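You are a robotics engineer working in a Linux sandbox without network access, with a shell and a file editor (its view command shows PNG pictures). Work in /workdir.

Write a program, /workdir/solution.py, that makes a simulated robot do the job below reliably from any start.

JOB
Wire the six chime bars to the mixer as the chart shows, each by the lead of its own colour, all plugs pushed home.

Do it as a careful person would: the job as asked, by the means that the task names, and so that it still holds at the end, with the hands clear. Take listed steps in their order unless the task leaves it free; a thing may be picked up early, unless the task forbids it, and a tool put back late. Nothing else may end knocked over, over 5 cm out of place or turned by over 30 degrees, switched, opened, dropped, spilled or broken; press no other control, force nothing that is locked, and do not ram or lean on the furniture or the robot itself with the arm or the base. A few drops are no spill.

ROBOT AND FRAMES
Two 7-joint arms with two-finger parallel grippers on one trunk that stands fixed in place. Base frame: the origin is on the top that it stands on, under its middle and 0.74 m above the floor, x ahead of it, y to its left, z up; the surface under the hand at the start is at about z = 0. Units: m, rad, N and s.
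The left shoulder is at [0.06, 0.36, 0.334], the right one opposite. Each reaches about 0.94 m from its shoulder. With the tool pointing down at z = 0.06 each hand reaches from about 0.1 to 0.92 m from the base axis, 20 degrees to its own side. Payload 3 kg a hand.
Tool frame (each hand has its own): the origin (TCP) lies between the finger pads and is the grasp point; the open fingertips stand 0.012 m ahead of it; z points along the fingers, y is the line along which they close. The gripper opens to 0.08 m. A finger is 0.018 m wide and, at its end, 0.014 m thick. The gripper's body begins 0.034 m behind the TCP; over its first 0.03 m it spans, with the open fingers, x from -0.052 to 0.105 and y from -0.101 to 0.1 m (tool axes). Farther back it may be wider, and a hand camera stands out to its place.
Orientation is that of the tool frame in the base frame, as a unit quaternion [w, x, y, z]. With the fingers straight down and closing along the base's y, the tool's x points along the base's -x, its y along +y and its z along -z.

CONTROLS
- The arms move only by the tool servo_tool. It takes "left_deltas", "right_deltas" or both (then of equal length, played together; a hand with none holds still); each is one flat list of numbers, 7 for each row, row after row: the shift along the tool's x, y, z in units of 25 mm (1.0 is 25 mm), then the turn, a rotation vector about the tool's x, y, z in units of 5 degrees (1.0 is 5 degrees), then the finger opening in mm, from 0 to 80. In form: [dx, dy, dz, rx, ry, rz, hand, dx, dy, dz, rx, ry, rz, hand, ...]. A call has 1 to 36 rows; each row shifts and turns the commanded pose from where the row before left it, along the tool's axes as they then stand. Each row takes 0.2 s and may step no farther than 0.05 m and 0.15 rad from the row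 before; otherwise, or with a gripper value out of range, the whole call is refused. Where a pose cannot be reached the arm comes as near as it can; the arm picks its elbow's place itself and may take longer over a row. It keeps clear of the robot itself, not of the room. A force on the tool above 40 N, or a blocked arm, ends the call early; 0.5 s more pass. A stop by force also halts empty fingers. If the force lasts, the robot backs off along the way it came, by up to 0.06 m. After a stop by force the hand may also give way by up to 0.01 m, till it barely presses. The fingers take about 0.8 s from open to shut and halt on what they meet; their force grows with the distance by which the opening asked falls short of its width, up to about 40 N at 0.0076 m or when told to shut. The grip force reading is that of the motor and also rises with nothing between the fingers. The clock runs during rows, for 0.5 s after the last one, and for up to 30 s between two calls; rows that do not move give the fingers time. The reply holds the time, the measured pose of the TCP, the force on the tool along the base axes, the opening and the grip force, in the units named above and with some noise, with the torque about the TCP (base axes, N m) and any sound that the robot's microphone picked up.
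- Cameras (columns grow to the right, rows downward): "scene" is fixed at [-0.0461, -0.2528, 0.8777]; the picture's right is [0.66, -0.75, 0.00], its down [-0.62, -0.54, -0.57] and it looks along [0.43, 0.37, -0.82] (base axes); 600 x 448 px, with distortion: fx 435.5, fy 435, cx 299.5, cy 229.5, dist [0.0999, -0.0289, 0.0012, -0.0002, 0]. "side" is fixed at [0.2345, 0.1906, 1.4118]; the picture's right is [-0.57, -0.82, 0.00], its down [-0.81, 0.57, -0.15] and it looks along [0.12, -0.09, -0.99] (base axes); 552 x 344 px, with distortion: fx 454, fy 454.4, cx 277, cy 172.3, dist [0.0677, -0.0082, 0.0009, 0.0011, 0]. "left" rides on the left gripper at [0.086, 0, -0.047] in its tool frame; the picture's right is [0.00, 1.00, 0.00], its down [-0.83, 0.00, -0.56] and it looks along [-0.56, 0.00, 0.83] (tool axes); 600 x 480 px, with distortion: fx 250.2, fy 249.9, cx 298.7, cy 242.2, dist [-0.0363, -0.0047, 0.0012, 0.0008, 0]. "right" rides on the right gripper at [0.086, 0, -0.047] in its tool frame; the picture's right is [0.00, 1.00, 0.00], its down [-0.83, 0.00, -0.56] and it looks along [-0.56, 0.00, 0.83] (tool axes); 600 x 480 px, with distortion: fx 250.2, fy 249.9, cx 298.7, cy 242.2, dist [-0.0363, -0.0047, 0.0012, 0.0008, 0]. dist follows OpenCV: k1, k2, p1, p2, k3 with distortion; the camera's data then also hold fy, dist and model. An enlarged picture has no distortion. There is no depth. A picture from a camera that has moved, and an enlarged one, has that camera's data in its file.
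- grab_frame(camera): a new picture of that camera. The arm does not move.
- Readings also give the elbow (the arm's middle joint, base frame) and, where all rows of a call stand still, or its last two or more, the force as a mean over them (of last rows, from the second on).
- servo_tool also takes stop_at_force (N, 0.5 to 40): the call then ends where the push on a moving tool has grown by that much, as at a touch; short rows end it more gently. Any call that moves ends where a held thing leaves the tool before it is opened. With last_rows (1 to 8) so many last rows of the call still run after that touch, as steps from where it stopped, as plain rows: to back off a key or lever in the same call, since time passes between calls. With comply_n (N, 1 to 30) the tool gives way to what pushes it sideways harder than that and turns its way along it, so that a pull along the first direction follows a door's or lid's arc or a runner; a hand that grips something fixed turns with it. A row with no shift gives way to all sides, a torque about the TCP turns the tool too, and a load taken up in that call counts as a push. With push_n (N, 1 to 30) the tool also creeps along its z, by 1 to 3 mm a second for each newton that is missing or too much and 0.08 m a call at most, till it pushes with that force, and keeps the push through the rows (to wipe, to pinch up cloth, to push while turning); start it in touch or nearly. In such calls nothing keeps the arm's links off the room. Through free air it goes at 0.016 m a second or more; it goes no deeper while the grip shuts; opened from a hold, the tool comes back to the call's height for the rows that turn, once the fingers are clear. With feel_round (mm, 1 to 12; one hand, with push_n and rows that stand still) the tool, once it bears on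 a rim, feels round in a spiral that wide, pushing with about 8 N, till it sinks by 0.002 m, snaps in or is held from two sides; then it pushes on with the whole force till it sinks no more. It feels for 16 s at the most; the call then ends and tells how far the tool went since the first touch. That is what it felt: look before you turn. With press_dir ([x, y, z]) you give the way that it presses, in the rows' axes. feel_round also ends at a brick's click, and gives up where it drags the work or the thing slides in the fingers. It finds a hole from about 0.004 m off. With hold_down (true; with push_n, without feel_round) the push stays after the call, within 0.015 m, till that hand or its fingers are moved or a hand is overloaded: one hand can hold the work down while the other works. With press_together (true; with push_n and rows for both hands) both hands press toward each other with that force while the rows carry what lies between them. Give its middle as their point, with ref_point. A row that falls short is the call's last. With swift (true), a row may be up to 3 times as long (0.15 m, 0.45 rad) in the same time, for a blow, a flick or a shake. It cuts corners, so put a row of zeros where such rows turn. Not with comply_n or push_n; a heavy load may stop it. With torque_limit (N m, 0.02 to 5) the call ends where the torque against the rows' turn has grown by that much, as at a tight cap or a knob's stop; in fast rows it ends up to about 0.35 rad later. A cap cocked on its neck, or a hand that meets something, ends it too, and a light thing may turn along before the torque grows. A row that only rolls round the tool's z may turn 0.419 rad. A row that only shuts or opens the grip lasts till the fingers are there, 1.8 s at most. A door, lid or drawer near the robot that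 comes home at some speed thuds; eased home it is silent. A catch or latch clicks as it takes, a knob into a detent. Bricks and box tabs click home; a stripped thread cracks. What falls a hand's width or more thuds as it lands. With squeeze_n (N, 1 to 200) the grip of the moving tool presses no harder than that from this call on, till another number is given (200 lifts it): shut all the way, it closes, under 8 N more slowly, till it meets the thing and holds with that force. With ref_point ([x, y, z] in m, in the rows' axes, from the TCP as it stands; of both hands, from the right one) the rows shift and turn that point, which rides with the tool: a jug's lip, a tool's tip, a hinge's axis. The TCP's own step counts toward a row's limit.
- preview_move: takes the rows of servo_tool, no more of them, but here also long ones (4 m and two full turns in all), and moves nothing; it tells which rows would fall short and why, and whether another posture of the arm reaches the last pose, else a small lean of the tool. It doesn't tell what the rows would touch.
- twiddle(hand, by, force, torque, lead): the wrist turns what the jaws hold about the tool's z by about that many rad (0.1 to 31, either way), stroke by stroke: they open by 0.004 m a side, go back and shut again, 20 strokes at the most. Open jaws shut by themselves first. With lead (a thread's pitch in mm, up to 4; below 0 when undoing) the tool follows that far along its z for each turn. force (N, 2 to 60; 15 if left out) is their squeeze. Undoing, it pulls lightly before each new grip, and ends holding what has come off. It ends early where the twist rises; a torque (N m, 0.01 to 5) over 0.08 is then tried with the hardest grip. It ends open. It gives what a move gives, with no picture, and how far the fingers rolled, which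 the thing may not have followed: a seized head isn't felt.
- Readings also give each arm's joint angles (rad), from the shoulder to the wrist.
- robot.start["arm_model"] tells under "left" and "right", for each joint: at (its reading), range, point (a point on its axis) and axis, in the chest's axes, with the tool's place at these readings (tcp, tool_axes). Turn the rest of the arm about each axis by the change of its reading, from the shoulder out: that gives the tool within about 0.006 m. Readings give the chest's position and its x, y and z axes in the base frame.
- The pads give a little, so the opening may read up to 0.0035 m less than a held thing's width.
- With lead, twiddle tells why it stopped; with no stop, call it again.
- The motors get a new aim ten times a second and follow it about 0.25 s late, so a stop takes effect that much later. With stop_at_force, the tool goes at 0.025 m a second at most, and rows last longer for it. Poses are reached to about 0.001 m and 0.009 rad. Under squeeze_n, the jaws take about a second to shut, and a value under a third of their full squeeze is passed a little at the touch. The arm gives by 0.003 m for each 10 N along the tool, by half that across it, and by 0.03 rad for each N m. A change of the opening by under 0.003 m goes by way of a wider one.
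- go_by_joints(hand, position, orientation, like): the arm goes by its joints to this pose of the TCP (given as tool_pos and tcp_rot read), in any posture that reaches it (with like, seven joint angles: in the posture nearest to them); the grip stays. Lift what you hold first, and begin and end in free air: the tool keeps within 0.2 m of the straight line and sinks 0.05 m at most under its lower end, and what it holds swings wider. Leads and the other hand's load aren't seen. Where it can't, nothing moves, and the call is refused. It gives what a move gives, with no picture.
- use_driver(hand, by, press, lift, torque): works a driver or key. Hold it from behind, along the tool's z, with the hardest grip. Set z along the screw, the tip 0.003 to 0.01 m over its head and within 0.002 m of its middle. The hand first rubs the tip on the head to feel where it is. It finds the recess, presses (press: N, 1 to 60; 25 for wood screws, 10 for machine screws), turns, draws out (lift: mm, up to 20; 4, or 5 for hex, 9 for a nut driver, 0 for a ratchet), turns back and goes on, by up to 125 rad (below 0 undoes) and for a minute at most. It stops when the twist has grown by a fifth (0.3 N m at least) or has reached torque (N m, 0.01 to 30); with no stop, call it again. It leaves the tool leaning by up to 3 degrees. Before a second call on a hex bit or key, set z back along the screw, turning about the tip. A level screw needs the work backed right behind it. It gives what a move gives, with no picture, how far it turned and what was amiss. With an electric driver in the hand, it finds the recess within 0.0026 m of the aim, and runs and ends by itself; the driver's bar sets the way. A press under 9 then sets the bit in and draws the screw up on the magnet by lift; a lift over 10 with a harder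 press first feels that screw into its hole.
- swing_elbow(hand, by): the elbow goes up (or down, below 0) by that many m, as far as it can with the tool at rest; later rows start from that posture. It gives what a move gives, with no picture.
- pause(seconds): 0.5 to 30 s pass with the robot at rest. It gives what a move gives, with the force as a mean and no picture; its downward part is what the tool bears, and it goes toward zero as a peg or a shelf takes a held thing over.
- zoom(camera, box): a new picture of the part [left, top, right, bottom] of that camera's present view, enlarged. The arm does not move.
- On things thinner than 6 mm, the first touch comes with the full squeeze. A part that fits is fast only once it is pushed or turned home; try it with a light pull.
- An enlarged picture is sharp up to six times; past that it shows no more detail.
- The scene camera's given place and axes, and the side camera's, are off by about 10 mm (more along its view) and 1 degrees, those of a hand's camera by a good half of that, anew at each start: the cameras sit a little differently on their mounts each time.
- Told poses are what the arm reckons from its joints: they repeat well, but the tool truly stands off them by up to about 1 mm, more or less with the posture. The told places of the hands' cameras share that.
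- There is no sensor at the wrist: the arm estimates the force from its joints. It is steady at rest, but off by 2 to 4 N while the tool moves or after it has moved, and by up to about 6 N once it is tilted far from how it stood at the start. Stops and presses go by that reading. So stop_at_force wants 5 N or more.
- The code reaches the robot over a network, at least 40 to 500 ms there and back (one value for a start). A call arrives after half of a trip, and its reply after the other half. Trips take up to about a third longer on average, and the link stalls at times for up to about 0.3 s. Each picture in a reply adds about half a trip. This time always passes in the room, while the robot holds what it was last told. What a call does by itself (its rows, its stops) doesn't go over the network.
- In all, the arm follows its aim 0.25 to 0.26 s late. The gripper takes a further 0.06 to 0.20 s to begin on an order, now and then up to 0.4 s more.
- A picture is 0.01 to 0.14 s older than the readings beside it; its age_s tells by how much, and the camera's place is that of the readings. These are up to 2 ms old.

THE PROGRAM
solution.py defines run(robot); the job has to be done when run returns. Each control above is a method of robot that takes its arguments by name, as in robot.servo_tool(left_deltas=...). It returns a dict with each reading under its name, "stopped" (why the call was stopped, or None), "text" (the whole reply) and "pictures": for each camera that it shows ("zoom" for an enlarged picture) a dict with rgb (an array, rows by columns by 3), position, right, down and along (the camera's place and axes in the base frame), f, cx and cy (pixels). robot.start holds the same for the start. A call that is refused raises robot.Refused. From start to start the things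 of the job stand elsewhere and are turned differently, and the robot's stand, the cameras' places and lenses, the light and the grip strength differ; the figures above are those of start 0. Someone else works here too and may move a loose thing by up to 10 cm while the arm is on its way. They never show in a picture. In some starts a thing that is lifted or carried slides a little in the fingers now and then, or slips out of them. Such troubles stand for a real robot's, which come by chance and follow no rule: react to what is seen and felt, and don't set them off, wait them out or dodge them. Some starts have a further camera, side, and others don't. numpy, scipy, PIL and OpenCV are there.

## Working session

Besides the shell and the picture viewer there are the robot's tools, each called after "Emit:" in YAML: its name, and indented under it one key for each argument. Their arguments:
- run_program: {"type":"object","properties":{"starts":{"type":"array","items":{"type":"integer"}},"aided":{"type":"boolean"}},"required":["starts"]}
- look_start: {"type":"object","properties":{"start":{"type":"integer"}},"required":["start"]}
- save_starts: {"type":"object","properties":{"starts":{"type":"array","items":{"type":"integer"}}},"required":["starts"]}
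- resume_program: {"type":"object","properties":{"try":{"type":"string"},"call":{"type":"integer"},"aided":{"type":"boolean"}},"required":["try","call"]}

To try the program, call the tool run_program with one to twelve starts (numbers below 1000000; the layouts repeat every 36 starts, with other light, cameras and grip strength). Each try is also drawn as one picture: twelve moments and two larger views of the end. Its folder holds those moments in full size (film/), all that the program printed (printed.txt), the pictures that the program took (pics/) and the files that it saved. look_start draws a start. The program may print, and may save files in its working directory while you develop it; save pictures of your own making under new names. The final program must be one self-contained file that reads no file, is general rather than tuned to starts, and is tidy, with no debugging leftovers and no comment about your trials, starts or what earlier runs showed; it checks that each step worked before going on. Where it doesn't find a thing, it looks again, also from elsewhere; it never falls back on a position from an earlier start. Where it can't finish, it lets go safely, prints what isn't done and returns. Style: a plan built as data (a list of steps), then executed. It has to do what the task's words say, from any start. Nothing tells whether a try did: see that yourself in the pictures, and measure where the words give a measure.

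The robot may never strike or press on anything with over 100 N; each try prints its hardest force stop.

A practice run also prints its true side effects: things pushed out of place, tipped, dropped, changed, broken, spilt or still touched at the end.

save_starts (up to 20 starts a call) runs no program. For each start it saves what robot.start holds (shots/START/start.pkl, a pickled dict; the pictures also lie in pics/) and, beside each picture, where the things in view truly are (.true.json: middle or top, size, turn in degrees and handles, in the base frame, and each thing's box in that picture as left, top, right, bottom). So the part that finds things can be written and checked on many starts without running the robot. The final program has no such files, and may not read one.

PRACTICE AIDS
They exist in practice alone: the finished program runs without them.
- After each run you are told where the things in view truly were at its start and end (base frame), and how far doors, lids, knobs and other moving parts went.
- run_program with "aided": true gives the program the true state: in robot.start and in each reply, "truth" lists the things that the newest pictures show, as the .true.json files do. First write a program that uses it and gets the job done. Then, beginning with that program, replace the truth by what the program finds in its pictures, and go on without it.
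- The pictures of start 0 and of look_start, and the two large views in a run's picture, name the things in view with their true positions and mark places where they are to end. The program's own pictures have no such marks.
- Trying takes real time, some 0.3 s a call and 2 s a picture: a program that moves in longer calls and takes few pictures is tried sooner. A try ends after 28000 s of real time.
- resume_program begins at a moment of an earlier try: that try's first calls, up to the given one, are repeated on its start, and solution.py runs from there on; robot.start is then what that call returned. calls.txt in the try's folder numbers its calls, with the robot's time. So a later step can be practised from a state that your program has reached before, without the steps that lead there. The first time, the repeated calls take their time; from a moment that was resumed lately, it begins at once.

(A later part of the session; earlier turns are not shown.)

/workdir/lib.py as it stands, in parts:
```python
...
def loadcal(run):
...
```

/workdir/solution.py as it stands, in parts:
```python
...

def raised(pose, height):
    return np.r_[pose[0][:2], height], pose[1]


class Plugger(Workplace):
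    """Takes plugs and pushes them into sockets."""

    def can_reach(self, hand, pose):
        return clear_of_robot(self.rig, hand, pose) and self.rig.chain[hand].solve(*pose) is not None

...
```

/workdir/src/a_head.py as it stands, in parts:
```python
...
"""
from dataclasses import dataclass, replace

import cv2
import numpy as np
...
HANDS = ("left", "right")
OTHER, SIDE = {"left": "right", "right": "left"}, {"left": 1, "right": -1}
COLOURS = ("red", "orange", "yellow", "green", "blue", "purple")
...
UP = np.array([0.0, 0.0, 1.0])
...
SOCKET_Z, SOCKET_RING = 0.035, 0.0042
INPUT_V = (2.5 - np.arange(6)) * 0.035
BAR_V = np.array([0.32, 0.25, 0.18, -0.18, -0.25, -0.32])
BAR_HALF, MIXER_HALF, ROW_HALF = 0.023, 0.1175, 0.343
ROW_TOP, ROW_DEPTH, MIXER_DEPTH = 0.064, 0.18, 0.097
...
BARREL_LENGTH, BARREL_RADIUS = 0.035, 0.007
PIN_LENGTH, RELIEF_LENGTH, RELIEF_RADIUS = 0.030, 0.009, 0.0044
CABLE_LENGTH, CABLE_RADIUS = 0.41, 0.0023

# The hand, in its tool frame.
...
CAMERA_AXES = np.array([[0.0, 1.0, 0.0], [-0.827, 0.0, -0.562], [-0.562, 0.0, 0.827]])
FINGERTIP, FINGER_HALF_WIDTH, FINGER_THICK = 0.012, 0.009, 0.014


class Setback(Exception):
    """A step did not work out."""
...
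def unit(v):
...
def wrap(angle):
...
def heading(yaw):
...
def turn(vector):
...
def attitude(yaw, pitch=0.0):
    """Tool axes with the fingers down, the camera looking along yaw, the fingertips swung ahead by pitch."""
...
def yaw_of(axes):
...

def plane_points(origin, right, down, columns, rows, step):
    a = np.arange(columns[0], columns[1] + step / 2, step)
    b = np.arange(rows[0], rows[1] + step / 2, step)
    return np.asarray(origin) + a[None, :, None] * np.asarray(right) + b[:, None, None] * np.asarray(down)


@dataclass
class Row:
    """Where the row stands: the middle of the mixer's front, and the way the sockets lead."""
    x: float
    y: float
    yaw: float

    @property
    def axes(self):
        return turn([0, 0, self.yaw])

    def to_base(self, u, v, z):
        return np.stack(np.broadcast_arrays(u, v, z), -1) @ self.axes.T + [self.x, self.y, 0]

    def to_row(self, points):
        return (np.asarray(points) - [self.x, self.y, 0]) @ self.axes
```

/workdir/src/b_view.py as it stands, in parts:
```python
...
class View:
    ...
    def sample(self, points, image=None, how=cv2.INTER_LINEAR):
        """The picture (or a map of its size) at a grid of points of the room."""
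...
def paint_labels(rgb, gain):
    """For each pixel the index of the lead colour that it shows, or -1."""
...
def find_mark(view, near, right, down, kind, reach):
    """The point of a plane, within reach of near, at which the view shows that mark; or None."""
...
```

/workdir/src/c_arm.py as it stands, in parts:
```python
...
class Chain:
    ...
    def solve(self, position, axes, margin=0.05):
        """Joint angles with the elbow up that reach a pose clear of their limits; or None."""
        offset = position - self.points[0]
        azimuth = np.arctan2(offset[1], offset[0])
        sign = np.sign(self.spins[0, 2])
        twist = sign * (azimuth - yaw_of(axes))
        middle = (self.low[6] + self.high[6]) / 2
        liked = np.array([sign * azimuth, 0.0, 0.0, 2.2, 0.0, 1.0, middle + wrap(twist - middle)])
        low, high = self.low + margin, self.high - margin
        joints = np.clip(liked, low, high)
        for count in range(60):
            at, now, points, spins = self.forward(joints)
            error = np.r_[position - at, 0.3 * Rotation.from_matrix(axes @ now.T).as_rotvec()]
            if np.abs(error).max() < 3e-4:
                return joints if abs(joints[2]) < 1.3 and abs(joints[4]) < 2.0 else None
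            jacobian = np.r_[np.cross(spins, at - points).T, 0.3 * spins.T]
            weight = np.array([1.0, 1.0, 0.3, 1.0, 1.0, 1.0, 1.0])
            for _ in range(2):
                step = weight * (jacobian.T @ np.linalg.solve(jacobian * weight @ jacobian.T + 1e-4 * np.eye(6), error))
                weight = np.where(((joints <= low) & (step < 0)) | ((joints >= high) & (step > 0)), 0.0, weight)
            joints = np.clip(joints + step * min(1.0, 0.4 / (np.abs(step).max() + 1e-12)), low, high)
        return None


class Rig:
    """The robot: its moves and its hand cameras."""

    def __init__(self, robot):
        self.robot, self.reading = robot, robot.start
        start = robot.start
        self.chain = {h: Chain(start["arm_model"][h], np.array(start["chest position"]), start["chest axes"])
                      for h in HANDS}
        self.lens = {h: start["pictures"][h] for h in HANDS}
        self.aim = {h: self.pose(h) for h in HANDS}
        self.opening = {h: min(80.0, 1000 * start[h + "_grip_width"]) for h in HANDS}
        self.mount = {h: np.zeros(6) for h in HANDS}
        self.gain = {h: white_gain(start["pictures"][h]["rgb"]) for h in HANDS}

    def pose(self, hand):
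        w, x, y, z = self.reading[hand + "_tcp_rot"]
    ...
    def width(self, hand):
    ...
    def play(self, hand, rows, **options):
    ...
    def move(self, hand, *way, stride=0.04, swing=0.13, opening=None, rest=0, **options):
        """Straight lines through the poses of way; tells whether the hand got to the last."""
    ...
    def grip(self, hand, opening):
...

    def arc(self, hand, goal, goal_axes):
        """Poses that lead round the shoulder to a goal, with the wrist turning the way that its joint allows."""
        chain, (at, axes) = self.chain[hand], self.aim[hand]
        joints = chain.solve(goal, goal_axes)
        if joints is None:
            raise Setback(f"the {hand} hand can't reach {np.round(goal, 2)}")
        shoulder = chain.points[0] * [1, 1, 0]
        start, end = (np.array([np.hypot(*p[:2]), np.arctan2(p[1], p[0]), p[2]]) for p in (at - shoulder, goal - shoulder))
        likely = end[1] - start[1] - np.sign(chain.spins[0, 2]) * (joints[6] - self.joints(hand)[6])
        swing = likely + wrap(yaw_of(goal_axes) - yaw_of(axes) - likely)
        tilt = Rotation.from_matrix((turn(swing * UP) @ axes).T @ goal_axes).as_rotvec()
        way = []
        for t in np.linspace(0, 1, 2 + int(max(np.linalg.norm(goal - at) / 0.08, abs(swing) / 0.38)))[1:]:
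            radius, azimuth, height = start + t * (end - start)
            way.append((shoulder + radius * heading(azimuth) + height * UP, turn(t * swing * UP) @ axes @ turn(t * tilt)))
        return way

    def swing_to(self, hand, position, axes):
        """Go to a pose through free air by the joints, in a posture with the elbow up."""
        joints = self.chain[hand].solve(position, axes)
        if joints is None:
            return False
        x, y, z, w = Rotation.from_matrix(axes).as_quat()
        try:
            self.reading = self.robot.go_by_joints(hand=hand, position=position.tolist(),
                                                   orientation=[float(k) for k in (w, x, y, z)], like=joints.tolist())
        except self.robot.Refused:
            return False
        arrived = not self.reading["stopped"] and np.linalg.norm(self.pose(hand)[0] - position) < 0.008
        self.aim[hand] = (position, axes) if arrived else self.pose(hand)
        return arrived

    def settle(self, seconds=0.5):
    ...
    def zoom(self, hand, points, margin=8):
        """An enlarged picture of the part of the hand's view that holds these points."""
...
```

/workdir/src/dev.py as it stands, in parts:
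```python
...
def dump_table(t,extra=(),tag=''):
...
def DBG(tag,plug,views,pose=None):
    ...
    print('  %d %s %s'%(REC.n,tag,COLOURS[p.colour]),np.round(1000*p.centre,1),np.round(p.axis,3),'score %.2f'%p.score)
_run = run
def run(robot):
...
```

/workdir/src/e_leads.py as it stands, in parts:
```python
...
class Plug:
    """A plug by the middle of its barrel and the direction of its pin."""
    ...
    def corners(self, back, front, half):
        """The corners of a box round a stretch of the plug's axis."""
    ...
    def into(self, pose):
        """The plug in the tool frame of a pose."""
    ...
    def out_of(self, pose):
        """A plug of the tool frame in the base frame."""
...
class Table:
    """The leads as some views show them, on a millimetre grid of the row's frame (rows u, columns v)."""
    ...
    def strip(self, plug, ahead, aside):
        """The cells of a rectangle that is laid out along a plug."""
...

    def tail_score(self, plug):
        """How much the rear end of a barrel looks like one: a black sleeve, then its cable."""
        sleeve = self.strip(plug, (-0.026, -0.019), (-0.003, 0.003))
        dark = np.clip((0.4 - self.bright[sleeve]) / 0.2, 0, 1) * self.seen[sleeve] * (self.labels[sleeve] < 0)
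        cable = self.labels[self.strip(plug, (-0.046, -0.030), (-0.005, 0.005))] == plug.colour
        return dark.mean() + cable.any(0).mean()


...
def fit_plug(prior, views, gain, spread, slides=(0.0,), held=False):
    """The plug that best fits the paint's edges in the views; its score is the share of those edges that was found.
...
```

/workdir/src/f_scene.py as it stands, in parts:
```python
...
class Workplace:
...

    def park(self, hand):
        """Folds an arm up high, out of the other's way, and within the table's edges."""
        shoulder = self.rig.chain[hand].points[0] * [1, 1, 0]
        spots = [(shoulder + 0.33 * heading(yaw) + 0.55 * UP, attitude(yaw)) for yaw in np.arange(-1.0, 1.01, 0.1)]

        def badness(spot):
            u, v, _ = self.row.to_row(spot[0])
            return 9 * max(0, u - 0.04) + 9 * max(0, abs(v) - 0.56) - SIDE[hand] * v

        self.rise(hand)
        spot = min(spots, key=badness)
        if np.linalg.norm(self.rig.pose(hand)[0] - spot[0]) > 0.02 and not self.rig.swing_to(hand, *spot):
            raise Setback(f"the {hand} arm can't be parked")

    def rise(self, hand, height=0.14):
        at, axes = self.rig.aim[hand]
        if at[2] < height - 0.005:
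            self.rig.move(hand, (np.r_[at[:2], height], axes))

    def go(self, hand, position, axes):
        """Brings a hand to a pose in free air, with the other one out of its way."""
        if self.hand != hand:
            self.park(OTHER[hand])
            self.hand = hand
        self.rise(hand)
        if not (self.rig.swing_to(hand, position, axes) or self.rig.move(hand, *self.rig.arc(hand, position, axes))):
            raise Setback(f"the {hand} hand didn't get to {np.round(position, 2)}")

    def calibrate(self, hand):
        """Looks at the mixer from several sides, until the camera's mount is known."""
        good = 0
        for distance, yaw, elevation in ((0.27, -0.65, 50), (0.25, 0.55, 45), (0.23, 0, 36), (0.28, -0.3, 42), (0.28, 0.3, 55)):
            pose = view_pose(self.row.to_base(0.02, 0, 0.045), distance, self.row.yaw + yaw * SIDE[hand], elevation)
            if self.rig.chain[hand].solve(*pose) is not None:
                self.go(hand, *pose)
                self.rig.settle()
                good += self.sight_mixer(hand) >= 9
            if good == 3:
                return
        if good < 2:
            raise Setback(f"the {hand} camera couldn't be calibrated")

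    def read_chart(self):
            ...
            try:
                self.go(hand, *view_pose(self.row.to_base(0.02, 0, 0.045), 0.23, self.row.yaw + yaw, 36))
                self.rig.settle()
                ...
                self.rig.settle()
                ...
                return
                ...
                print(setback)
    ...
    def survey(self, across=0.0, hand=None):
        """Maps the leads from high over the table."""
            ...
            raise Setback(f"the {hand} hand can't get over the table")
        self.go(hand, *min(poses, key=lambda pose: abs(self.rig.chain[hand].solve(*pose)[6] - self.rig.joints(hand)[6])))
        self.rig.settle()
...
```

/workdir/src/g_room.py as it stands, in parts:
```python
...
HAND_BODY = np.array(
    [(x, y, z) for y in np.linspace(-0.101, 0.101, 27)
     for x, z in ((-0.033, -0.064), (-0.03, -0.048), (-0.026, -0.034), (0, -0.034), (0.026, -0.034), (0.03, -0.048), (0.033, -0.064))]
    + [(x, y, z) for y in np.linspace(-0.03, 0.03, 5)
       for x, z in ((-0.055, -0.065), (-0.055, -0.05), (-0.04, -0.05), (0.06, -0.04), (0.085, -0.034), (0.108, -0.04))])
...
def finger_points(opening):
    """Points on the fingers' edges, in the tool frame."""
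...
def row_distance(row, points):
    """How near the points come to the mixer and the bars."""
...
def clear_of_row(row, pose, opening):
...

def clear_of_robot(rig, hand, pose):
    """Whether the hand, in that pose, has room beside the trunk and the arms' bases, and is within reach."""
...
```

```bash
cd /workdir && python3 - <<'E'
def sub(p,a,b,cnt=1):
    s=open(p).read(); assert a in s,(p,a); open(p,'w').write(s.replace(a,b))
def cut(p,a,b,new):
    s=open(p).read(); i=s.index(a); j=s.index(b,i) if b else len(s); open(p,'w').write(s[:i]+new+s[j:])
sub('src/a_head.py',"FINGERTIP, FINGER_HALF_WIDTH, FINGER_THICK = 0.012, 0.009, 0.014","FINGERTIP, FINGER_HALF_WIDTH, FINGER_THICK = 0.012, 0.009, 0.014\nWRIST_LENGTH = 0.21")
sub('src/a_head.py','''def plane_points(''','''def raised(pose, height):
    return np.r_[pose[0][:2], height], pose[1]


def shifted(pose, shift):
    return pose[0] + shift, pose[1]


def plane_points(''')
sub('src/c_arm.py','''        return None


class Rig:''','''        return None

    def bearing(self, pose):
        """The wrist's distance and direction from the shoulder, and the tool's yaw against that direction."""
        x, y, _ = pose[0] - WRIST_LENGTH * pose[1][:, 2] - self.points[0]
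        azimuth = np.arctan2(y, x)
        middle = -0.45 * np.sign(self.spins[0, 2]) * (self.low[6] + self.high[6]) / 2
        return np.hypot(x, y), azimuth, middle + wrap(yaw_of(pose[1]) - azimuth - middle)

    def eased(self, pose):
        """The nearest pose that needs no swing of the elbow."""
        radius, azimuth, twist = self.bearing(pose)
        limits = np.sort(-np.sign(self.spins[0, 2]) * np.array([self.low[6] + 0.25, self.high[6] - 0.25]))
        outward = max(0.0, 0.31 - radius) if pose[0][2] < 0.3 else 0.0
        return pose[0] + outward * heading(azimuth), turn((np.clip(twist, *limits) - twist) * UP) @ pose[1]


class Rig:''')
cut('src/c_arm.py','    def arc(self','    def swing_to','''    def arc(self, hand, goal):
        """Poses that lead past the shoulder to a goal, with the wrist turning the way that its joint allows."""
        chain, (at, axes) = self.chain[hand], self.aim[hand]
        start, end = np.array(chain.bearing((at, axes))), np.array(chain.bearing(goal))
        swing = end[1:].sum() - start[1:].sum()
        tilt = Rotation.from_matrix((turn(swing * UP) @ axes).T @ goal[1]).as_rotvec()
        way = []
        for t in np.linspace(0, 1, 2 + int(max(np.linalg.norm(goal[0] - at) / 0.07, abs(swing) / 0.3)))[1:-1]:
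            pose = at + t * (goal[0] - at), turn(t * swing * UP) @ axes @ turn(t * tilt)
            radius, azimuth, _ = chain.bearing(pose)
            least, _, twist = start + t * (end - start)
            way.append((pose[0] + max(0.0, min(least, 0.3) - radius) * heading(azimuth),
                        turn((azimuth + twist - yaw_of(pose[1])) * UP) @ pose[1]))
        return way + [goal]

''')
cut('src/f_scene.py','    def park(self','    def calibrate','''    def park(self, hand):
        """Holds an arm up high, out of the other's way."""
        foot = self.rig.chain[hand].points[0] * [1, 1, 0]
        spot = foot + [0.38, 0, 0.85], attitude(0, 0.9)
        self.rise(hand)
        if np.linalg.norm(self.rig.pose(hand)[0] - spot[0]) > 0.02 and not self.rig.swing_to(hand, *spot):
            self.travel(hand, (foot + [0.32, 0, 0.5], attitude(0)))
            self.travel(hand, spot)

    def rise(self, hand, height=0.14):
        if self.rig.aim[hand][0][2] < height - 0.005:
            self.rig.move(hand, raised(self.rig.aim[hand], height))

    def travel(self, hand, pose):
        rig = self.rig
        easy = rig.chain[hand].eased(pose)
        if rig.swing_to(hand, *easy) and np.allclose(easy[0], pose[0]) and np.allclose(easy[1], pose[1]):
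            return
        if not rig.move(hand, *rig.arc(hand, pose)):
            raise Setback(f"the {hand} hand didn't get to {np.round(pose[0], 2)}")

    def go(self, hand, pose):
        """Brings a hand to a pose in free air, with the other one out of its way."""
        if self.hand != hand:
            self.park(OTHER[hand])
            self.hand = hand
        self.rise(hand)
        self.travel(hand, pose)

''')
s=open('src/f_scene.py').read().replace("self.go(hand, *pose)","self.go(hand, pose)").replace("self.go(hand, *view_pose","self.go(hand, view_pose").replace("self.go(hand, *min(","self.go(hand, min(")
open('src/f_scene.py','w').write(s)
sub('src/e_leads.py','''    def tail_score(self''','''    def trace(self, plug):
        """Points a centimetre apart along a plug's cable, as far as it can be followed."""
        cells = np.argwhere(self.labels == plug.colour)
        painted = self.row.to_base(*(self.corner + self.STEP * cells).T, CABLE_RADIUS)
        points, way = [np.r_[plug.point(-0.028)[:2], CABLE_RADIUS]], -heading(plug.yaw)
        while len(points) < 36:
            offsets = painted - points[-1]
            distance = np.linalg.norm(offsets, axis=1)
            for steps in (1, 2, 3, 4):
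                near = (np.abs(distance - 0.01 * steps) < 0.003) & (offsets @ way > (0.7 + 0.04 * steps) * distance)
                if near.sum() > 5:
                    break
            else:
                break
            step = unit(np.median(offsets[near], axis=0))
            points += [points[-1] + 0.01 * (k + 1) * step for k in range(steps)]
            way = unit(way + 2 * step)
        return np.array(points)

    def tail_score(self''')
cut('src/g_room.py','def clear_of_robot','@dataclass','''def within_reach(rig, hand, pose):
    """Whether the arm gets the hand into that pose, with room beside the trunk and the arms' bases."""
    body = (pose[0] + HAND_BODY @ pose[1].T)[:, :2]
    neck = (pose[0] - np.outer([0.12, WRIST_LENGTH], pose[1][:, 2]))[:, :2]
    posts = [(rig.chain[h].points[0, :2], 0.094, 0.182) for h in HANDS] + [(rig.reading["chest position"][:2], 0.075, 0.155)]
    return 0.266 < rig.chain[hand].bearing(pose)[0] < 0.785 and all(
        np.linalg.norm(body - at, axis=1).min() > near and np.linalg.norm(neck - at, axis=1).min() > far for at, near, far in posts)


''')
cut('src/g_room.py','@dataclass',None,'''@dataclass
class Option:
    """A way to set the fingers down: the hand's pose and opening, and how awkward that is."""
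    pose: tuple
    opening: float
    cost: float


def plug_spine(plug):
    """Points along a plug, with its radius at each."""
    ahead = np.arange(-BARREL_LENGTH / 2 - RELIEF_LENGTH, BARREL_LENGTH / 2 + PIN_LENGTH, 0.002)
    return plug.point(ahead), np.where(np.abs(ahead) < BARREL_LENGTH / 2 - 0.002, BARREL_RADIUS, 0.0045)


def finger_gap(plugs, pose, opening):
    """How far these plugs keep from the fingers and from the space between them."""
    half, gap = np.array([FINGER_HALF_WIDTH, opening / 2 + FINGER_THICK]), 1.0
    for plug in plugs:
        if np.linalg.norm(plug.centre - pose[0]) < 0.12:
            points, radii = plug_spine(plug)
            local = (points - pose[0]) @ pose[1]
            outside = np.c_[np.abs(local[:, :2]) - half, local[:, 2] - FINGERTIP]
            gap = min(gap, (np.linalg.norm(np.maximum(outside, 0), axis=1) - radii).min())
    return gap


def tip_pose(point, yaw, pitch, edge=0.0):
    """The pose with the fingertips' middle (or the edge that far ahead of it) over point, and their lowest part at its height."""
    axes = attitude(yaw, pitch)
    offset = axes @ [-edge, 0, FINGERTIP]
    return point - np.r_[offset[:2], FINGERTIP * axes[2, 2] - FINGER_HALF_WIDTH * abs(axes[2, 0])], axes


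def find_grips(table, plug, others):
    """The grips that leave room for the fingers beside a plug and for the hand beside the row, the best first."""
    floor = ROW_TOP if plug.centre[2] > ROW_TOP else 0.0
    rise = np.clip(plug.rise, -0.3, 0.3) if abs(plug.rise) > 0.1 else 0.0
    grips = []
    for shift in (-0.005, -0.009, -0.001, -0.013, 0.003):
        span = (shift - FINGER_HALF_WIDTH - 0.001, shift + FINGER_HALF_WIDTH + 0.001)
        if table.clutter(plug, span, (-0.003, 0.003)) > 12:
            continue
        for opening in (0.024, 0.019):
            outer = opening / 2 + FINGER_THICK + 0.001
            crowded = table.clutter(plug, span, (-outer, -0.007)) + table.clutter(plug, span, (0.007, outer)) > 14
            tips = max(floor + (0.0038 if crowded else 0.0018), plug.point(shift)[2] - 0.005)
            for lean in (0.0, 0.12, 0.24):
                pose = tip_pose(np.r_[plug.point(shift)[:2], tips], plug.yaw, rise + lean)
                gap = finger_gap(others, pose, opening)
                if gap > -0.001 and clear_of_row(table.row, pose, opening):
                    cost = abs(shift + 0.005) / 0.008 + crowded + 0.4 * (opening < 0.02) + 4 * lean + max(0, 1 - gap / 0.002)
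                    grips.append(Option(pose, opening, cost))
                    break
    return sorted(grips, key=lambda grip: grip.cost)


def find_pinches(table, plug, others):
    """The ways to pinch a plug's cable, the best first."""
    points, pinches = table.trace(plug), []
    for k in range(2, min(len(points) - 2, 28)):
        stretch = Plug(plug.colour, points[k], unit(points[k - 2] - points[k + 2]))
        if table.clutter(stretch, (-0.012, 0.012), (-0.005, 0.005)) > 8:
            continue
        crowded = table.clutter(stretch, (-0.011, 0.011), (-0.022, 0.022)) > 14
        pose = tip_pose(np.r_[points[k, :2], 0.001], stretch.yaw, 0.0)
        if finger_gap(others, pose, 0.014) > 0.001 and clear_of_row(table.row, pose, 0.014):
            pinches.append(Option(pose, 0.014, 0.12 * k + 4 * crowded))
    return sorted(pinches, key=lambda pinch: pinch.cost)


def find_strokes(table, plug, others):
    """The ways to set the shut fingers down between a lead and the row, at its plug or its cable, the best first."""
    row, (spine, radii), cable = table.row, plug_spine(plug), table.trace(plug)
    stations = [(plug.point(s), 0.0062, abs(s + 0.004) / 0.025) for s in (-0.004, -0.014, 0.007, -0.026, 0.02, 0.032)]
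    stations += [(point, 0.001, 2.5 + 0.15 * k) for k, point in enumerate(cable[:24]) if k > 1]
    lead = np.r_[row.to_row(spine) + np.outer(radii, [1, 0, 0]), row.to_row(cable) + [CABLE_RADIUS, 0, 0]]
    strokes = []
    for point, height, cost in stations:
        u, v, _ = row.to_row(point)
        beside = lead[(np.abs(lead[:, 1] - v) < FINGER_THICK + 0.002) & (np.abs(lead[:, 0] - u) < 0.04)]
        for flipped, leans in ((0, (0.0, 0.13, 0.25)), (1, (0.2, 0.35, 0.5, 0.6, 0.68))):
            entries = [(lean + (0.006 - room) / 0.004, tip_pose(row.to_base(beside[:, 0].max() + room, v, height), row.yaw + flipped * np.pi,
                                                                lean * (1 - 2 * flipped), FINGER_HALF_WIDTH * (2 * flipped - 1)))
                       for lean in leans for room in (0.006, 0.003, 0.001, -0.002) if room > 0 or height > 0.005]
            entries = sorted(entries, key=lambda entry: entry[0])
            fitting = ((extra, pose) for extra, pose in entries if finger_gap(others, pose, 0.0) > -0.001 and clear_of_row(row, pose, 0.0))
            strokes += [Option(pose, 0.0, cost + extra) for extra, pose in islice(fitting, 2)]
    return sorted(strokes, key=lambda stroke: stroke.cost)


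def rake_goals(row, plugs):
    """For each plug on the table how far it has to go from the row, so that the hand can take them all, the outermost first."""
    goals = []
    for plug in sorted((p for p in plugs if p.centre[2] < ROW_TOP), key=lambda p: -row.to_row(p.centre)[0]):
        pose = tip_pose(np.r_[plug.point(-0.005)[:2], 0.002], plug.yaw, 0.0)
        need = next(d for d in np.arange(0, 0.4, 0.002) if clear_of_row(row, shifted(pose, (0.002 - d) * row.axes[:, 0]), 0.024))
        u, v, _ = row.to_row(plug.centre)
        for inner, inner_need in goals:
            inner_u, inner_v, _ = row.to_row(inner.centre)
            if inner_need > 0 and inner.colour != plug.colour and abs(v - inner_v) < 0.2:
                need = max(need, u - inner_u + inner_need + (0.031 if abs(v - inner_v) < 0.06 else 0.024))
        goals.append((plug, need + 0.005 if need > 0.001 else 0.0))
    return [(plug, need) for plug, need in goals[::-1] if need > 0]
''')
sub('src/a_head.py',"from dataclasses import dataclass, replace\n","from dataclasses import dataclass, replace\nfrom itertools import islice\n")
sub('src/e_leads.py','''    def trace(self''','''    def clutter(self, plug, ahead, aside):
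        """How many square millimetres of such a rectangle other leads cover."""
        labels = self.labels[self.strip(plug, ahead, aside)]
        return np.sum((labels >= 0) & (labels != plug.colour))

    def others(self, plug):
        return [other for other in self.plugs if other is not plug]

    def trace(self''')
E
cat > src/h_sort.py <<'E'


# ---------------------------------------------------------------- bringing plugs within reach

class Sorter(Workplace):
    """Rakes and drags leads to where their plugs can be taken."""

    def __init__(self, robot):
        super().__init__(robot)
        self.tried = []

    def choose(self, kind, options, suits):
        """The best (hand, option) that suits; what was tried before at the same spot counts against it."""
        ranked = []
        for option in options:
            for hand in HANDS:
                radius, _, twist = self.rig.chain[hand].bearing(option.pose)
                repeats = sum(1.5 + 1.5 * (h == hand) for k, h, at in self.tried if k == kind and np.linalg.norm(at - option.pose[0]) < 0.012)
                strain = 12 * max(0, 0.3 - radius, radius - 0.74) + max(0, SIDE[hand] * twist - 2.0)
                ranked.append((option.cost + repeats + strain + 0.4 * (hand != self.hand), hand, option))
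        for cost, hand, option in sorted(ranked, key=lambda entry: entry[0]):
            if cost < 9 and within_reach(self.rig, hand, option.pose) and suits(hand, option):
                return hand, option
        return None

    def set_down(self, hand, pose):
        """Lowers the fingertips to a pose near the table, or till they meet something; tells by how much they fell short."""
        rig = self.rig
        if not rig.move(hand, shifted(pose, 0.02 * UP), stride=0.03, rest=1):
            raise Setback(f"the {hand} hand didn't get down to the table")
        if not rig.move(hand, pose, stride=0.005, stop_at_force=8) and np.linalg.norm((rig.pose(hand)[0] - pose[0])[:2]) > 0.004:
            raise Setback(f"the {hand} hand was held off its place")
        return rig.pose(hand)[0][2] - pose[0][2]

    def touch_table(self, hand, pose):
        """Sets the fingertips down just over the table, or over what they meet."""
        self.set_down(hand, shifted(pose, -0.003 * UP))
        self.rig.move(hand, raised(pose, self.rig.pose(hand)[0][2] + 0.0009))

    def rake(self, plug, distance):
        """Pushes a plug, or its cable, away from the row with the shut fingers; tells whether there was a way to."""
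        rig, outward = self.rig, -self.row.axes[:, 0]
        reach = self.row.to_row(plug.centre)[0] - distance + BARREL_RADIUS

        def push(stroke):
            edge = self.row.to_row(stroke.pose[0] + finger_points(0.0)[::4] @ stroke.pose[1].T)
            low = edge[:, 2].min() < 0.003
            return low, np.clip(edge[:, 0].min() - reach, 0.012, 0.055 if low else 0.15) * outward

        def suits(hand, stroke):
            end = shifted(stroke.pose, push(stroke)[1])
            return within_reach(rig, hand, end) and all(
                rig.chain[hand].solve(*pose) is not None for pose in (stroke.pose, end, raised(stroke.pose, 0.14)))

        choice = self.choose("rake", find_strokes(self.table, plug, self.table.others(plug)), suits)
        if choice is None:
            return False
        hand, stroke = choice
        self.tried.append(("rake", hand, stroke.pose[0]))
        low, shift = push(stroke)
        LOG('rake', hand, plug, stroke, shift, self)
        self.go(hand, raised(stroke.pose, 0.14))
        rig.opening[hand] = 0
        rig.move(hand, raised(stroke.pose, 0.07), rest=2)
        (self.touch_table if low else self.set_down)(hand, stroke.pose)
        rig.move(hand, shifted(rig.aim[hand], shift), stride=0.006, stop_at_force=15)
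        rig.move(hand, shifted(rig.aim[hand], 0.004 * (UP - outward)), raised(rig.aim[hand], 0.14))
        return True

    def clear_strip(self):
        """Rakes the leads out of the strip before the row in which the hand has no room, keeping them apart."""
        for _ in range(30):
            if not any(self.rake(plug, need) for plug, need in rake_goals(self.row, self.survey().plugs)):
                return

    def drag(self, plug, takeable, anchor):
        """Pinches a plug's cable and draws the plug to where it is takeable; tells whether there was a way to.

        anchor is where the cable's other end is fast, or None."""
        rig, table, along = self.rig, self.table, heading(plug.yaw)
        shifts = [-back * along + aside * np.cross(UP, along) for back in np.arange(-0.02, 0.31, 0.02) for aside in np.arange(-0.1, 0.11, 0.02)]
        shifts = sorted(shifts, key=lambda shift: np.linalg.norm(shift + 0.04 * along) + abs(np.cross(along, shift)[2]))

        def lands_well(shift):
            return all(takeable(replace(plug, centre=plug.centre * [1, 1, 0] + shift + slip * along + BARREL_RADIUS * UP, axis=along))
                       for slip in (0, 0.012, -0.012))

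        shifts = list(islice(filter(lands_well, (s for s in shifts if np.linalg.norm(s) > 0.025)), 8))

        def fitting_shift(hand, pinch):
            slack = CABLE_LENGTH - np.linalg.norm(pinch.pose[0] - plug.centre)
            ends = ((shift, shifted(pinch.pose, shift)) for shift in shifts)
            return next((shift for shift, end in ends if within_reach(rig, hand, end) and clear_of_row(self.row, end, 0.02)
                         and (anchor is None or np.linalg.norm(end[0] - anchor) < max(slack, np.linalg.norm(pinch.pose[0] - anchor)))), None)

        choice = self.choose("drag", find_pinches(table, plug, table.others(plug)), lambda *choice: fitting_shift(*choice) is not None)
        if choice is None:
            return False
        hand, pinch = choice
        self.tried.append(("drag", hand, pinch.pose[0]))
        shift = fitting_shift(hand, pinch)
        LOG('drag', hand, plug, pinch, shift, self)
        self.go(hand, raised(pinch.pose, 0.14))
        rig.opening[hand] = 1000 * pinch.opening
        self.touch_table(hand, self.centre_on_cable(hand, pinch.pose, plug.colour))
        rig.move(hand, opening=0, rest=3)
        print('  pinch %.4f %.4f' % (rig.width(hand), rig.pose(hand)[0][2] - FINGERTIP))
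        if not 0.0008 < rig.width(hand) < 0.006:
            raise Setback(f"the fingers didn't get the {COLOURS[plug.colour]} cable")
        start = rig.aim[hand]
        end = shifted(start, shift)
        rig.move(hand, shifted(start, 0.02 * UP), shifted(end, 0.02 * UP), stride=0.01, stop_at_force=12)
        rig.move(hand, shifted(rig.aim[hand], -0.012 * UP), stride=0.006, stop_at_force=8)
        rig.move(hand, opening=14, rest=2)
        self.rise(hand)
        return True

    def centre_on_cable(self, hand, pose, colour):
        """The pose, moved sideways to where a close look shows the cable."""
        self.rig.move(hand, rest=2)
        stretch = Plug(colour, np.r_[pose[0][:2], CABLE_RADIUS], heading(yaw_of(pose[1])))
        view = self.rig.zoom(hand, stretch.corners(-0.03, 0.03, 0.03))
        aside = np.cross(UP, stretch.axis)
        points = plane_points(stretch.centre, aside, stretch.axis, (-0.015, 0.015), (-0.008, 0.008), 0.0005)
        share = (view.sample(points, paint_labels(view.rgb, self.rig.gain[hand]), cv2.INTER_NEAREST) == colour).mean(0)
        share = ndimage.gaussian_filter1d(share, 3)
        if share.max() < 0.4:
            raise Setback(f"the {COLOURS[colour]} cable isn't where it was seen")
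        return shifted(pose, (0.0005 * share.argmax() - 0.015) * aside)
E
cat > src/i_plug.py <<'E'


# ---------------------------------------------------------------- plugging in

@dataclass(frozen=True)
class Socket:
    """A socket in the front of the row, and the colour of the lead that belongs in it."""
    colour: int
    v: float
    name: str

    @property
    def on_mixer(self):
        return abs(self.v) < MIXER_HALF

    def plug(self, row, gap=0.0):
        """Its plug, with the barrel that far from the front."""
        return Plug(self.colour, row.to_base(-gap - BARREL_LENGTH / 2, self.v, SOCKET_Z), heading(row.yaw))

    def waiting_plug(self, row):
        """Its plug, held up where nothing of its own colour lies behind it."""
        across = self.v if self.on_mixer else self.v - 0.07 * np.sign(self.v)
        return Plug(self.colour, row.to_base(-STAND_OFF - BARREL_LENGTH / 2, across, 0.064), heading(row.yaw))


def holding_pose(held, goal):
    """The tool pose that brings a held plug to where goal lies."""
    level = attitude(goal.yaw)
    pin = level @ held.axis
    axes = turn(np.cross(pin, goal.axis) / np.sinc(np.arccos(min(1.0, pin @ goal.axis)) / np.pi)) @ level
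    return goal.centre - axes @ held.centre, axes


class Plugger(Sorter):
    """Takes plugs and pushes them into sockets."""

    def serves(self, hand, grip, plug, socket):
        """Whether a hand that takes the plug with that grip gets it into the socket, without winding its cable up."""
        poses = [holding_pose(plug.into(grip.pose), socket.plug(self.row, gap)) for gap in (0.0, STAND_OFF)]
        chain = self.rig.chain[hand]
        return (all(within_reach(self.rig, hand, pose) for pose in poses)
                and abs(sum(chain.bearing(poses[1])[1:]) - sum(chain.bearing(grip.pose)[1:])) < 3.6)

    def choose_grip(self, table, plug, others, socket, hands=HANDS):
        return self.choose("grip", find_grips(table, plug, others), lambda hand, grip: hand in hands and self.serves(hand, grip, plug, socket))

    def look_closely(self, hand, plug):
        """Looks at a plug from two heights; gives the plug and a map of what else lies round it."""
        rig, gain, spread = self.rig, self.rig.gain[hand], [0.004, 0.003, 0.004, 0.1, 0.1]
        self.go(hand, (plug.point(-0.005) + 0.16 * UP, attitude(plug.yaw)))
        rig.settle()
        high = rig.zoom(hand, plug.corners(-0.07, 0.07, 0.05))
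        u, v, z = self.row.to_row(plug.centre)
        table = Table(self.row, [high], gain, self.seated.values(), (u - 0.1, u + 0.1), (v - 0.1, v + 0.1), z - 0.001)
        same = [p for p in table.plugs if p.colour == plug.colour and np.linalg.norm(p.centre - plug.centre) < 0.025]
        if not same or same[0].axis @ plug.axis < 0.8:
            raise Setback(f"the {COLOURS[plug.colour]} plug isn't where it was seen")
        table.plugs.remove(same[0])
        plug = fit_plug(same[0], [high], gain, spread)
        if not rig.move(hand, (plug.point(-0.005) + 0.07 * UP, attitude(plug.yaw)), opening=24, rest=2):
            raise Setback(f"the {hand} hand didn't get over the {COLOURS[plug.colour]} plug")
        low = rig.zoom(hand, plug.corners(-0.035, 0.03, 0.015))
        plug = fit_plug(plug, [high, low], gain, spread)
        DBG('close', plug, [high, low])
        if plug.score < 0.4:
            raise Setback(f"the {COLOURS[plug.colour]} plug can't be made out")
        return replace(plug, centre=np.r_[plug.centre[:2], max(plug.centre[2], BARREL_RADIUS)]), table

    def pick(self, hand, plug, socket):
        """Takes a plug up from where it lies; gives its place in the tool frame."""
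        rig = self.rig
        plug, table = self.look_closely(hand, plug)
        grips = [grip for grip in find_grips(table, plug, table.plugs) if self.serves(hand, grip, plug, socket)]
        if not grips:
            raise Setback(f"no room for the fingers at the {COLOURS[plug.colour]} plug")
        rig.opening[hand] = 1000 * grips[0].opening
        short = self.set_down(hand, grips[0].pose)
        print('  grip', np.round(grips[0].pose[0], 4), grips[0].opening, round(grips[0].cost, 2), 'short %.4f' % short)
        held = plug.into(rig.pose(hand))
        if held.centre[2] > FINGERTIP - 0.001:
            raise Setback(f"the fingers didn't get down beside the {COLOURS[plug.colour]} plug")
        rig.move(hand, opening=0, rest=4)
        self.check_hold(hand)
        rig.move(hand, raised(rig.aim[hand], max(0.092, plug.centre[2] + 0.035)), stride=0.015)
        return replace(held, centre=held.centre * [1, 0, 1], axis=unit(held.axis * [1, 0, 1]))

    def check_hold(self, hand):
        if not 0.0105 < self.rig.width(hand) < 0.015:
            raise Setback(f"the fingers hold no plug: they are {1000 * self.rig.width(hand):.1f} mm apart")

    def measure_held(self, hand, held):
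        """Where the plug now sits in the fingers."""
        self.check_hold(hand)
        pose, gain = self.rig.pose(hand), self.rig.gain[hand]
        plug = held.out_of(pose)
        views = [self.rig.zoom(hand, plug.corners(-0.035, 0.03, 0.01))]
        stayed = fit_plug(plug, views, gain, [0.0008, 0.0006, 0.0008, 0.02, 0.02], held=True)
        slid = fit_plug(plug, views, gain, [0.005, 0.0006, 0.003, 0.02, 0.15], (0, -0.007, 0.007), held=True)
        best = slid if slid.score > stayed.score + 0.12 else stayed
        DBG('held', best, views, pose)
        print('   was', np.round(1000 * held.centre, 1), 'scores %.2f %.2f' % (stayed.score, slid.score), 'width', self.rig.width(hand))
        if best.score < 0.45:
            raise Setback(f"the {COLOURS[held.colour]} plug can't be made out in the fingers")
        return best.into(pose)

    def feel_in(self, hand, held, spiral):
        """Pushes the held plug into the hole that it stands at; gives how much of its pin stays out."""
        self.rig.play(hand, [[0] * 7], push_n=26, feel_round=spiral, press_dir=held.axis.tolist())
        self.rig.aim[hand] = self.rig.pose(hand)
        return -self.row.to_row(held.out_of(self.rig.pose(hand)).point(BARREL_LENGTH / 2))[0]

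    def insert(self, hand, held, socket):
        """Carries a held plug to its socket and pushes it in."""
        rig, row = self.rig, self.row
        waiting = holding_pose(held, socket.waiting_plug(row))
        if not rig.move(hand, *rig.arc(hand, raised(waiting, 0.092)), stride=0.025, swing=0.1):
            raise Setback(f"the {COLOURS[held.colour]} plug didn't get to {socket.name}")
        for spiral in (4, 6, 8):
            rig.move(hand, holding_pose(held, socket.waiting_plug(row)), stride=0.015, rest=1)
            held = self.measure_held(hand, held)
            ready = holding_pose(held, socket.plug(row, STAND_OFF))
            rig.move(hand, shifted(ready, 0.028 * UP), ready, stride=0.015, rest=2)
            mouth = row.to_base(0.0, socket.v, SOCKET_Z)
            view = rig.zoom(hand, socket.plug(row).corners(0.017, 0.018, 0.014))
            seen = find_mark(view, mouth, row.axes[:, 1], UP, "ring" if socket.on_mixer else "hole", 0.005)
            off = np.zeros(3) if seen is None else seen - mouth
            self.check_hold(hand)
            touching = shifted(holding_pose(held, socket.plug(row, PIN_LENGTH + 0.002)), off)
            rig.move(hand, touching, stride=0.005, stop_at_force=10)
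            gap = self.feel_in(hand, held, spiral)
            print('  mouth', None if seen is None else np.round(1000 * off @ row.axes, 1), 'gap %.4f' % gap, np.round(1000 * (rig.pose(hand)[0] - touching[0]) @ row.axes, 1), 'snap' in rig.reading['text'])
            if gap < 0.016:
                return
            rig.move(hand, shifted(rig.aim[hand], (gap - STAND_OFF) * row.axes[:, 0]), shifted(ready, 0.028 * UP), stride=0.01)
        raise Setback(f"the {COLOURS[held.colour]} plug didn't go into {socket.name}")

    def let_go(self, hand):
        self.rig.move(hand, opening=21, rest=2)
        self.rig.move(hand, raised(self.rig.aim[hand], max(0.11, self.rig.aim[hand][0][2])), stride=0.015, rest=2)

    def gap_at(self, hand, socket):
        """How far its plug stands out of a socket, as the hand's camera sees it; None where no plug is seen in it."""
        plug = socket.plug(self.row)
        views = [self.rig.zoom(hand, plug.corners(-0.06, 0.02, 0.012))]
        found = fit_plug(plug, views, self.rig.gain[hand], [0.02, 0.0007, 0.0004, 0.015, 0.012], (0, -0.007, -0.014, -0.021))
        DBG('seated', found, views)
        gap = float((plug.centre - found.centre) @ plug.axis)
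        print('  seated', np.round(1000 * (found.centre - plug.centre) @ self.row.axes, 1))
        return gap if found.score > 0.33 else None

    def seat(self, hand, socket):
        """With the hand over a socket, sees that the plug in it is home, and pushes it on where it isn't."""
        rig, held = self.rig, Plug(socket.colour, np.array([-0.005, 0, 0.006]), np.array([-1.0, 0, 0]))
        for _ in range(4):
            gap = self.gap_at(hand, socket)
            if gap is None:
                break
            if gap < 0.0015:
                self.seated[socket] = socket.plug(self.row)
                return
            pose = holding_pose(held, socket.plug(self.row, gap))
            rig.move(hand, raised(pose, 0.08), opening=21)
            self.set_down(hand, pose)
            rig.move(hand, opening=0, rest=4)
            self.check_hold(hand)
            self.feel_in(hand, held, 1)
            self.let_go(hand)
        raise Setback(f"the {COLOURS[socket.colour]} plug isn't home in {socket.name}")

    def put_back(self, hand, pose):
        """Lays a held plug down where it was taken."""
        rig = self.rig
        if rig.width(hand) > 0.005 and rig.opening[hand] == 0 and rig.aim[hand][0][2] > pose[0][2] + 0.01:
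            if row_distance(self.row, [rig.aim[hand][0]]) < STAND_OFF and rig.aim[hand][0][2] < ROW_TOP:
                rig.move(hand, shifted(rig.aim[hand], -0.035 * self.row.axes[:, 0]), stride=0.01)
            self.rise(hand, 0.092)
            rig.move(hand, *rig.arc(hand, raised(pose, 0.092)), stride=0.025, swing=0.1)
            rig.move(hand, shifted(pose, 0.006 * UP), stride=0.005, stop_at_force=8)
        self.let_go(hand)

    def plug_in(self, hand, grip, plug, socket):
        LOG('plug ' + socket.name, hand, plug, grip, np.zeros(3), self)
        self.tried.append(("grip", hand, grip.pose[0]))
        try:
            self.insert(hand, self.pick(hand, plug, socket), socket)
        except Setback:
            self.put_back(hand, grip.pose)
            raise
        self.let_go(hand)
        self.seat(hand, socket)
E
cat > src/j_plan.py <<'E'


# ---------------------------------------------------------------- the plan

@dataclass
class Step:
    """Something to do. Its action may give further steps, which come next."""
    name: str
    action: object
    args: tuple = ()
    tries: int = 3
    vital: bool = False


class Wiring(Plugger):
    """The job."""

    def sockets(self, colour):
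        number = self.inputs[COLOURS[colour]]
        return [Socket(colour, float(BAR_V[colour]), f"the {COLOURS[colour]} bar"), Socket(colour, float(INPUT_V[number]), f"input {number + 1}")]

    def open_sockets(self, colours=range(6)):
        return [socket for colour in colours for socket in self.sockets(colour) if socket not in self.seated]

    def wiring_steps(self):
        """A step for each lead that is still to be plugged in, the nearest to the row first."""
        plugs = self.survey().plugs

        def distance(colour):
            return -np.mean([self.row.to_row(plug.centre)[0] for plug in plugs if plug.colour == colour] or [0])

        colours = sorted({socket.colour for socket in self.open_sockets()}, key=distance)
        return [Step(f"wire the {COLOURS[colour]} lead", self.wire, (colour,), tries=8) for colour in colours]

    def loose_ends(self, colour):
        """Each loose plug of a lead with the socket that it is for, so that the lead doesn't cross itself."""
        sockets = self.open_sockets([colour])
        for across in (0.0, 0.25, -0.25):
            plugs = [plug for plug in self.survey(across).plugs if plug.colour == colour][:len(sockets)]
            if plugs:
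                break
        else:
            raise Setback(f"no loose {COLOURS[colour]} plug is to be seen")
        leftward = np.sign(sockets[0].v - sockets[-1].v)
        if len(plugs) == 2:
            return list(zip(sorted(plugs, key=lambda plug: -leftward * self.row.to_row(plug.centre)[1]), sockets))
        return [(plugs[0], sockets[int(leftward * (plugs[0].axis @ self.row.axes[:, 1]) < 0)])]

    def wire(self, colour):
        """Plugs in both ends of a lead, first moving a plug that can't be taken as it lies."""
        for _ in range(8):
            if not self.open_sockets([colour]):
                return
            ends = self.loose_ends(colour)
            for plug, socket in ends:
                choice = self.choose_grip(self.table, plug, self.table.others(plug), socket)
                if choice:
                    self.plug_in(*choice, plug, socket)
                    break
            else:
                if not any(self.free(plug, socket) for plug, socket in ends):
                    raise Setback(f"there is no way to get at the {COLOURS[colour]} lead")
        raise Setback(f"the {COLOURS[colour]} lead is still not wired")

    def free(self, plug, socket):
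        """Moves a plug toward a place where it can be taken; tells whether there was a way to."""
        table, others = self.table, self.table.others(plug)

        def takeable(moved):
            choice = self.choose_grip(table, moved, others, socket)
            return choice is not None and choice[1].cost < 0.5

        anchors = [other.point(-0.027) for other in self.seated.values() if other.colour == plug.colour]
        need = max([0.03] + [need for _, need in rake_goals(self.row, [plug])])
        return self.drag(plug, takeable, anchors[0] if anchors else None) or self.rake(plug, need)

    def recover(self):
        if self.hand:
            self.let_go(self.hand)

    def finish(self):
        for hand in HANDS:
            self.park(hand)


def execute(plan, recover):
    """Works through the steps; one that fails is tried again, as often as it allows."""
    while plan:
        step = plan.pop(0)
        try:
            plan[:0] = step.action(*step.args) or []
        except Setback as setback:
            print(f"{step.name}: {setback}")
            recover()
            if step.tries > 1:
                plan.insert(0, replace(step, tries=step.tries - 1))
            elif step.vital:
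                return


def run(robot):
    job = Wiring(robot)
    plan = [
        Step("raise the hands", job.raise_hands),
        Step("find the row", job.find_row, vital=True),
        Step("calibrate the right camera", job.calibrate, ("right",), vital=True),
        Step("calibrate the left camera", job.calibrate, ("left",), vital=True),
        Step("read the chart", job.read_chart, vital=True),
        Step("rake the leads clear of the row", job.clear_strip, tries=6),
        Step("put the leads in order", job.wiring_steps),
        Step("clear the hands", job.finish),
    ]
    execute(plan, job.recover)
    missing = job.open_sockets()
    print("All six leads are wired." if not missing else "Not plugged in: " + ", ".join(socket.name for socket in missing))
E
python3 - <<'E'
def sub(p,a,b,cnt=1):
    s=open(p).read(); assert a in s,(p,a); open(p,'w').write(s.replace(a,b))
sub('/workdir/src/a_head.py',"CABLE_LENGTH, CABLE_RADIUS = 0.41, 0.0023","CABLE_LENGTH, CABLE_RADIUS = 0.41, 0.0023\nSTAND_OFF = PIN_LENGTH + 0.025")
sub('/workdir/src/dev.py',"_run = run",'''def LOG(kind,hand,plug,option,shift,job):
    tip=option.pose[0]+0.012*option.pose[1][:,2]
    print('%d t=%.0f %s %s %s'%(REC.n,job.rig.reading['clock'],kind,hand,COLOURS[plug.colour]),np.round(1000*job.row.to_row(plug.centre)).astype(int),'at',np.round(1000*job.row.to_row(tip)).astype(int),'pitch %.2f cost %.1f'%(np.arcsin(-option.pose[1][2,0]),option.cost),np.round(1000*shift@job.row.axes).astype(int)[:2])
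    dump_table(job.table,[(tip,tip+shift+1e-3)])
    pickle.dump({k:(v if k not in('row','plugs') else v.__dict__ if k=='row' else [p.__dict__ for p in v]) for k,v in job.table.__dict__.items() if k in('row','corner','labels','plugs')},open('tab%03d.pkl'%REC.n,'wb'))
_print=print
def print(*a,**k):
    with open('full.txt','a') as f: _print(*a,**k,file=f)
    t=' '.join(map(str,a))
    if not t.startswith(' ') and not t[:1].isdigit(): _print('%d'%REC.n,t[:150])
_run = run''')
E
./mk.sh && cat > /tmp/t.py <<'E'
from lib import *
import time
for s in (2,6,13,15,22,30):
    row,mount,gain,views=loadcal(f'008_start{s}')
    t=Table(row,views[1:3],gain['left'],[],(-0.46,0.11),(-0.5,0.5))
    print(s,[(COLOURS[p.colour][0],int(1000*row.to_row(p.centre)[0]),int(1000*row.to_row(p.centre)[1]),int(1000*n)) for p,n in rake_goals(row,t.plugs)])
    t0=time.time()
    for p,n in rake_goals(row,t.plugs)[-4:]:
        st=find_strokes(t,p,t.others(p)); print('  ',COLOURS[p.colour],len(t.trace(p)),len(st),[(np.round(1000*row.to_row(o.pose[0])).astype(int).tolist(),round(float(o.cost),1)) for o in st[:2]])
    print(time.time()-t0)
E
./py /tmp/t.py
```

```text
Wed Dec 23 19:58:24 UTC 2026
2 [('g', -176, -106, 22), ('g', -174, 353, 22), ('b', -130, -278, 40), ('b', -118, 180, 49), ('y', -34, 246, 105), ('y', -33, -209, 107), ('r', -13, -322, 99), ('r', -11, 134, 99)]
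   yellow 36 53 [([-18, 243, 21], 0.5), ([-19, 243, 21], 0.6)]
   yellow 36 34 [([-17, -205, 21], 0.5), ([-18, -205, 21], 0.6)]
   red 36 14 [([-8, -136, 16], 5.5), ([-9, -136, 16], 5.6)]
   red 36 49 [([-5, 141, 21], 3.1), ([-17, 49, 16], 3.9)]
0.6315023899078369
6 [('p', -204, -199, 31), ('g', -183, -312, 23), ('r', -168, 315, 8), ('r', -156, -143, 21), ('b', -117, 173, 30), ('b', -107, -286, 41), ('y', -19, -281, 93), ('y', -12, 175, 99)]
   blue 36 112 [([-95, 169, 18], 0.0), ([-97, 169, 19], 0.1)]
   blue 36 112 [([-85, -282, 18], 0.0), ([-87, -282, 19], 0.1)]
   yellow 36 5 [([-15, -314, 21], 3.9), ([-16, -314, 21], 4.0)]
   yellow 36 6 [([-16, 59, 16], 5.3), ([-16, 69, 16], 5.6)]
0.5132641792297363
13 [('o', -251, 230, 19), ('p', -212, -169, 23), ('p', -205, 289, 29), ('g', -168, 193, 38), ('g', -142, -264, 64), ('y', -104, 338, 73), ('r', -64, -307, 105), ('r', -37, 150, 111), ('y', -23, -111, 117), ('b', -17, -286, 95), ('b', -13, 172, 99)]
   red 36 103 [([-22, 136, 21], 0.9), ([-24, 136, 21], 1.0)]
   yellow 36 89 [([-16, -108, 21], 1.9), ([-16, -98, 21], 2.3)]
   blue 36 2 [([-5, -139, 16], 5.7), ([-5, -139, 16], 6.2)]
   blue 36 13 [([-16, 46, 16], 4.6), ([-17, 46, 16], 4.7)]
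0.677619218826294
15 [('o', -250, 248, 12), ('p', -201, -128, 26), ('p', -195, 331, 38), ('r', -146, 238, 58), ('r', -143, -219, 55), ('y', -88, -144, 81), ('b', -80, -322, 60), ('g', -59, 225, 109), ('g', -25, -231, 87), ('y', -24, 309, 115), ('b', -8, 131, 103)]
   green 36 112 [([-35, 222, 18], 0.0), ([-37, 222, 19], 0.1)]
   green 36 97 [([-15, -227, 21], 1.8), ([-16, -217, 21], 1.8)]
   yellow 36 96 [([-16, 284, 21], 2.2), ([-15, 296, 21], 2.2)]
   blue 36 53 [([-3, 139, 21], 3.1), ([-16, 6, 16], 4.5)]
0.4821159839630127
22 [('p', -200, 191, 27), ('p', -187, -267, 21), ('r', -165, 307, 33), ('g', -159, 209, 11), ('g', -151, -246, 20), ('y', -71, -118, 71), ('y', -62, 338, 78), ('b', -55, 169, 57), ('b', -13, -288, 101)]
   yellow 36 105 [([-49, -114, 18], 0.0), ([-51, -114, 19], 0.1)]
   yellow 36 68 [([-40, 335, 18], 0.0), ([-42, 335, 19], 0.1)]
   blue 36 112 [([-33, 165, 19], 0.1), ([-34, 165, 20], 0.2)]
   blue 36 55 [([-10, -141, 16], 4.8), ([-16, -201, 16], 4.8)]
0.42044830322265625
30 [('g', -165, 248, 42), ('b', -100, -164, 46), ('r', -95, 339, 83), ('y', -42, -315, 71), ('r', -40, -102, 77), ('b', -27, 289, 114), ('y', -14, 141, 99)]
   yellow 20 83 [([-22, -312, 20], 0.2), ([-23, -312, 20], 0.2)]
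   red 36 67 [([-20, -99, 21], 0.3), ([-22, -99, 21], 0.5)]
   blue 36 100 [([-15, 285, 21], 1.2), ([-16, 285, 21], 1.4)]
   yellow 17 33 [([-4, 138, 21], 1.4), ([-6, 138, 21], 1.9)]
0.4740326404571533
```

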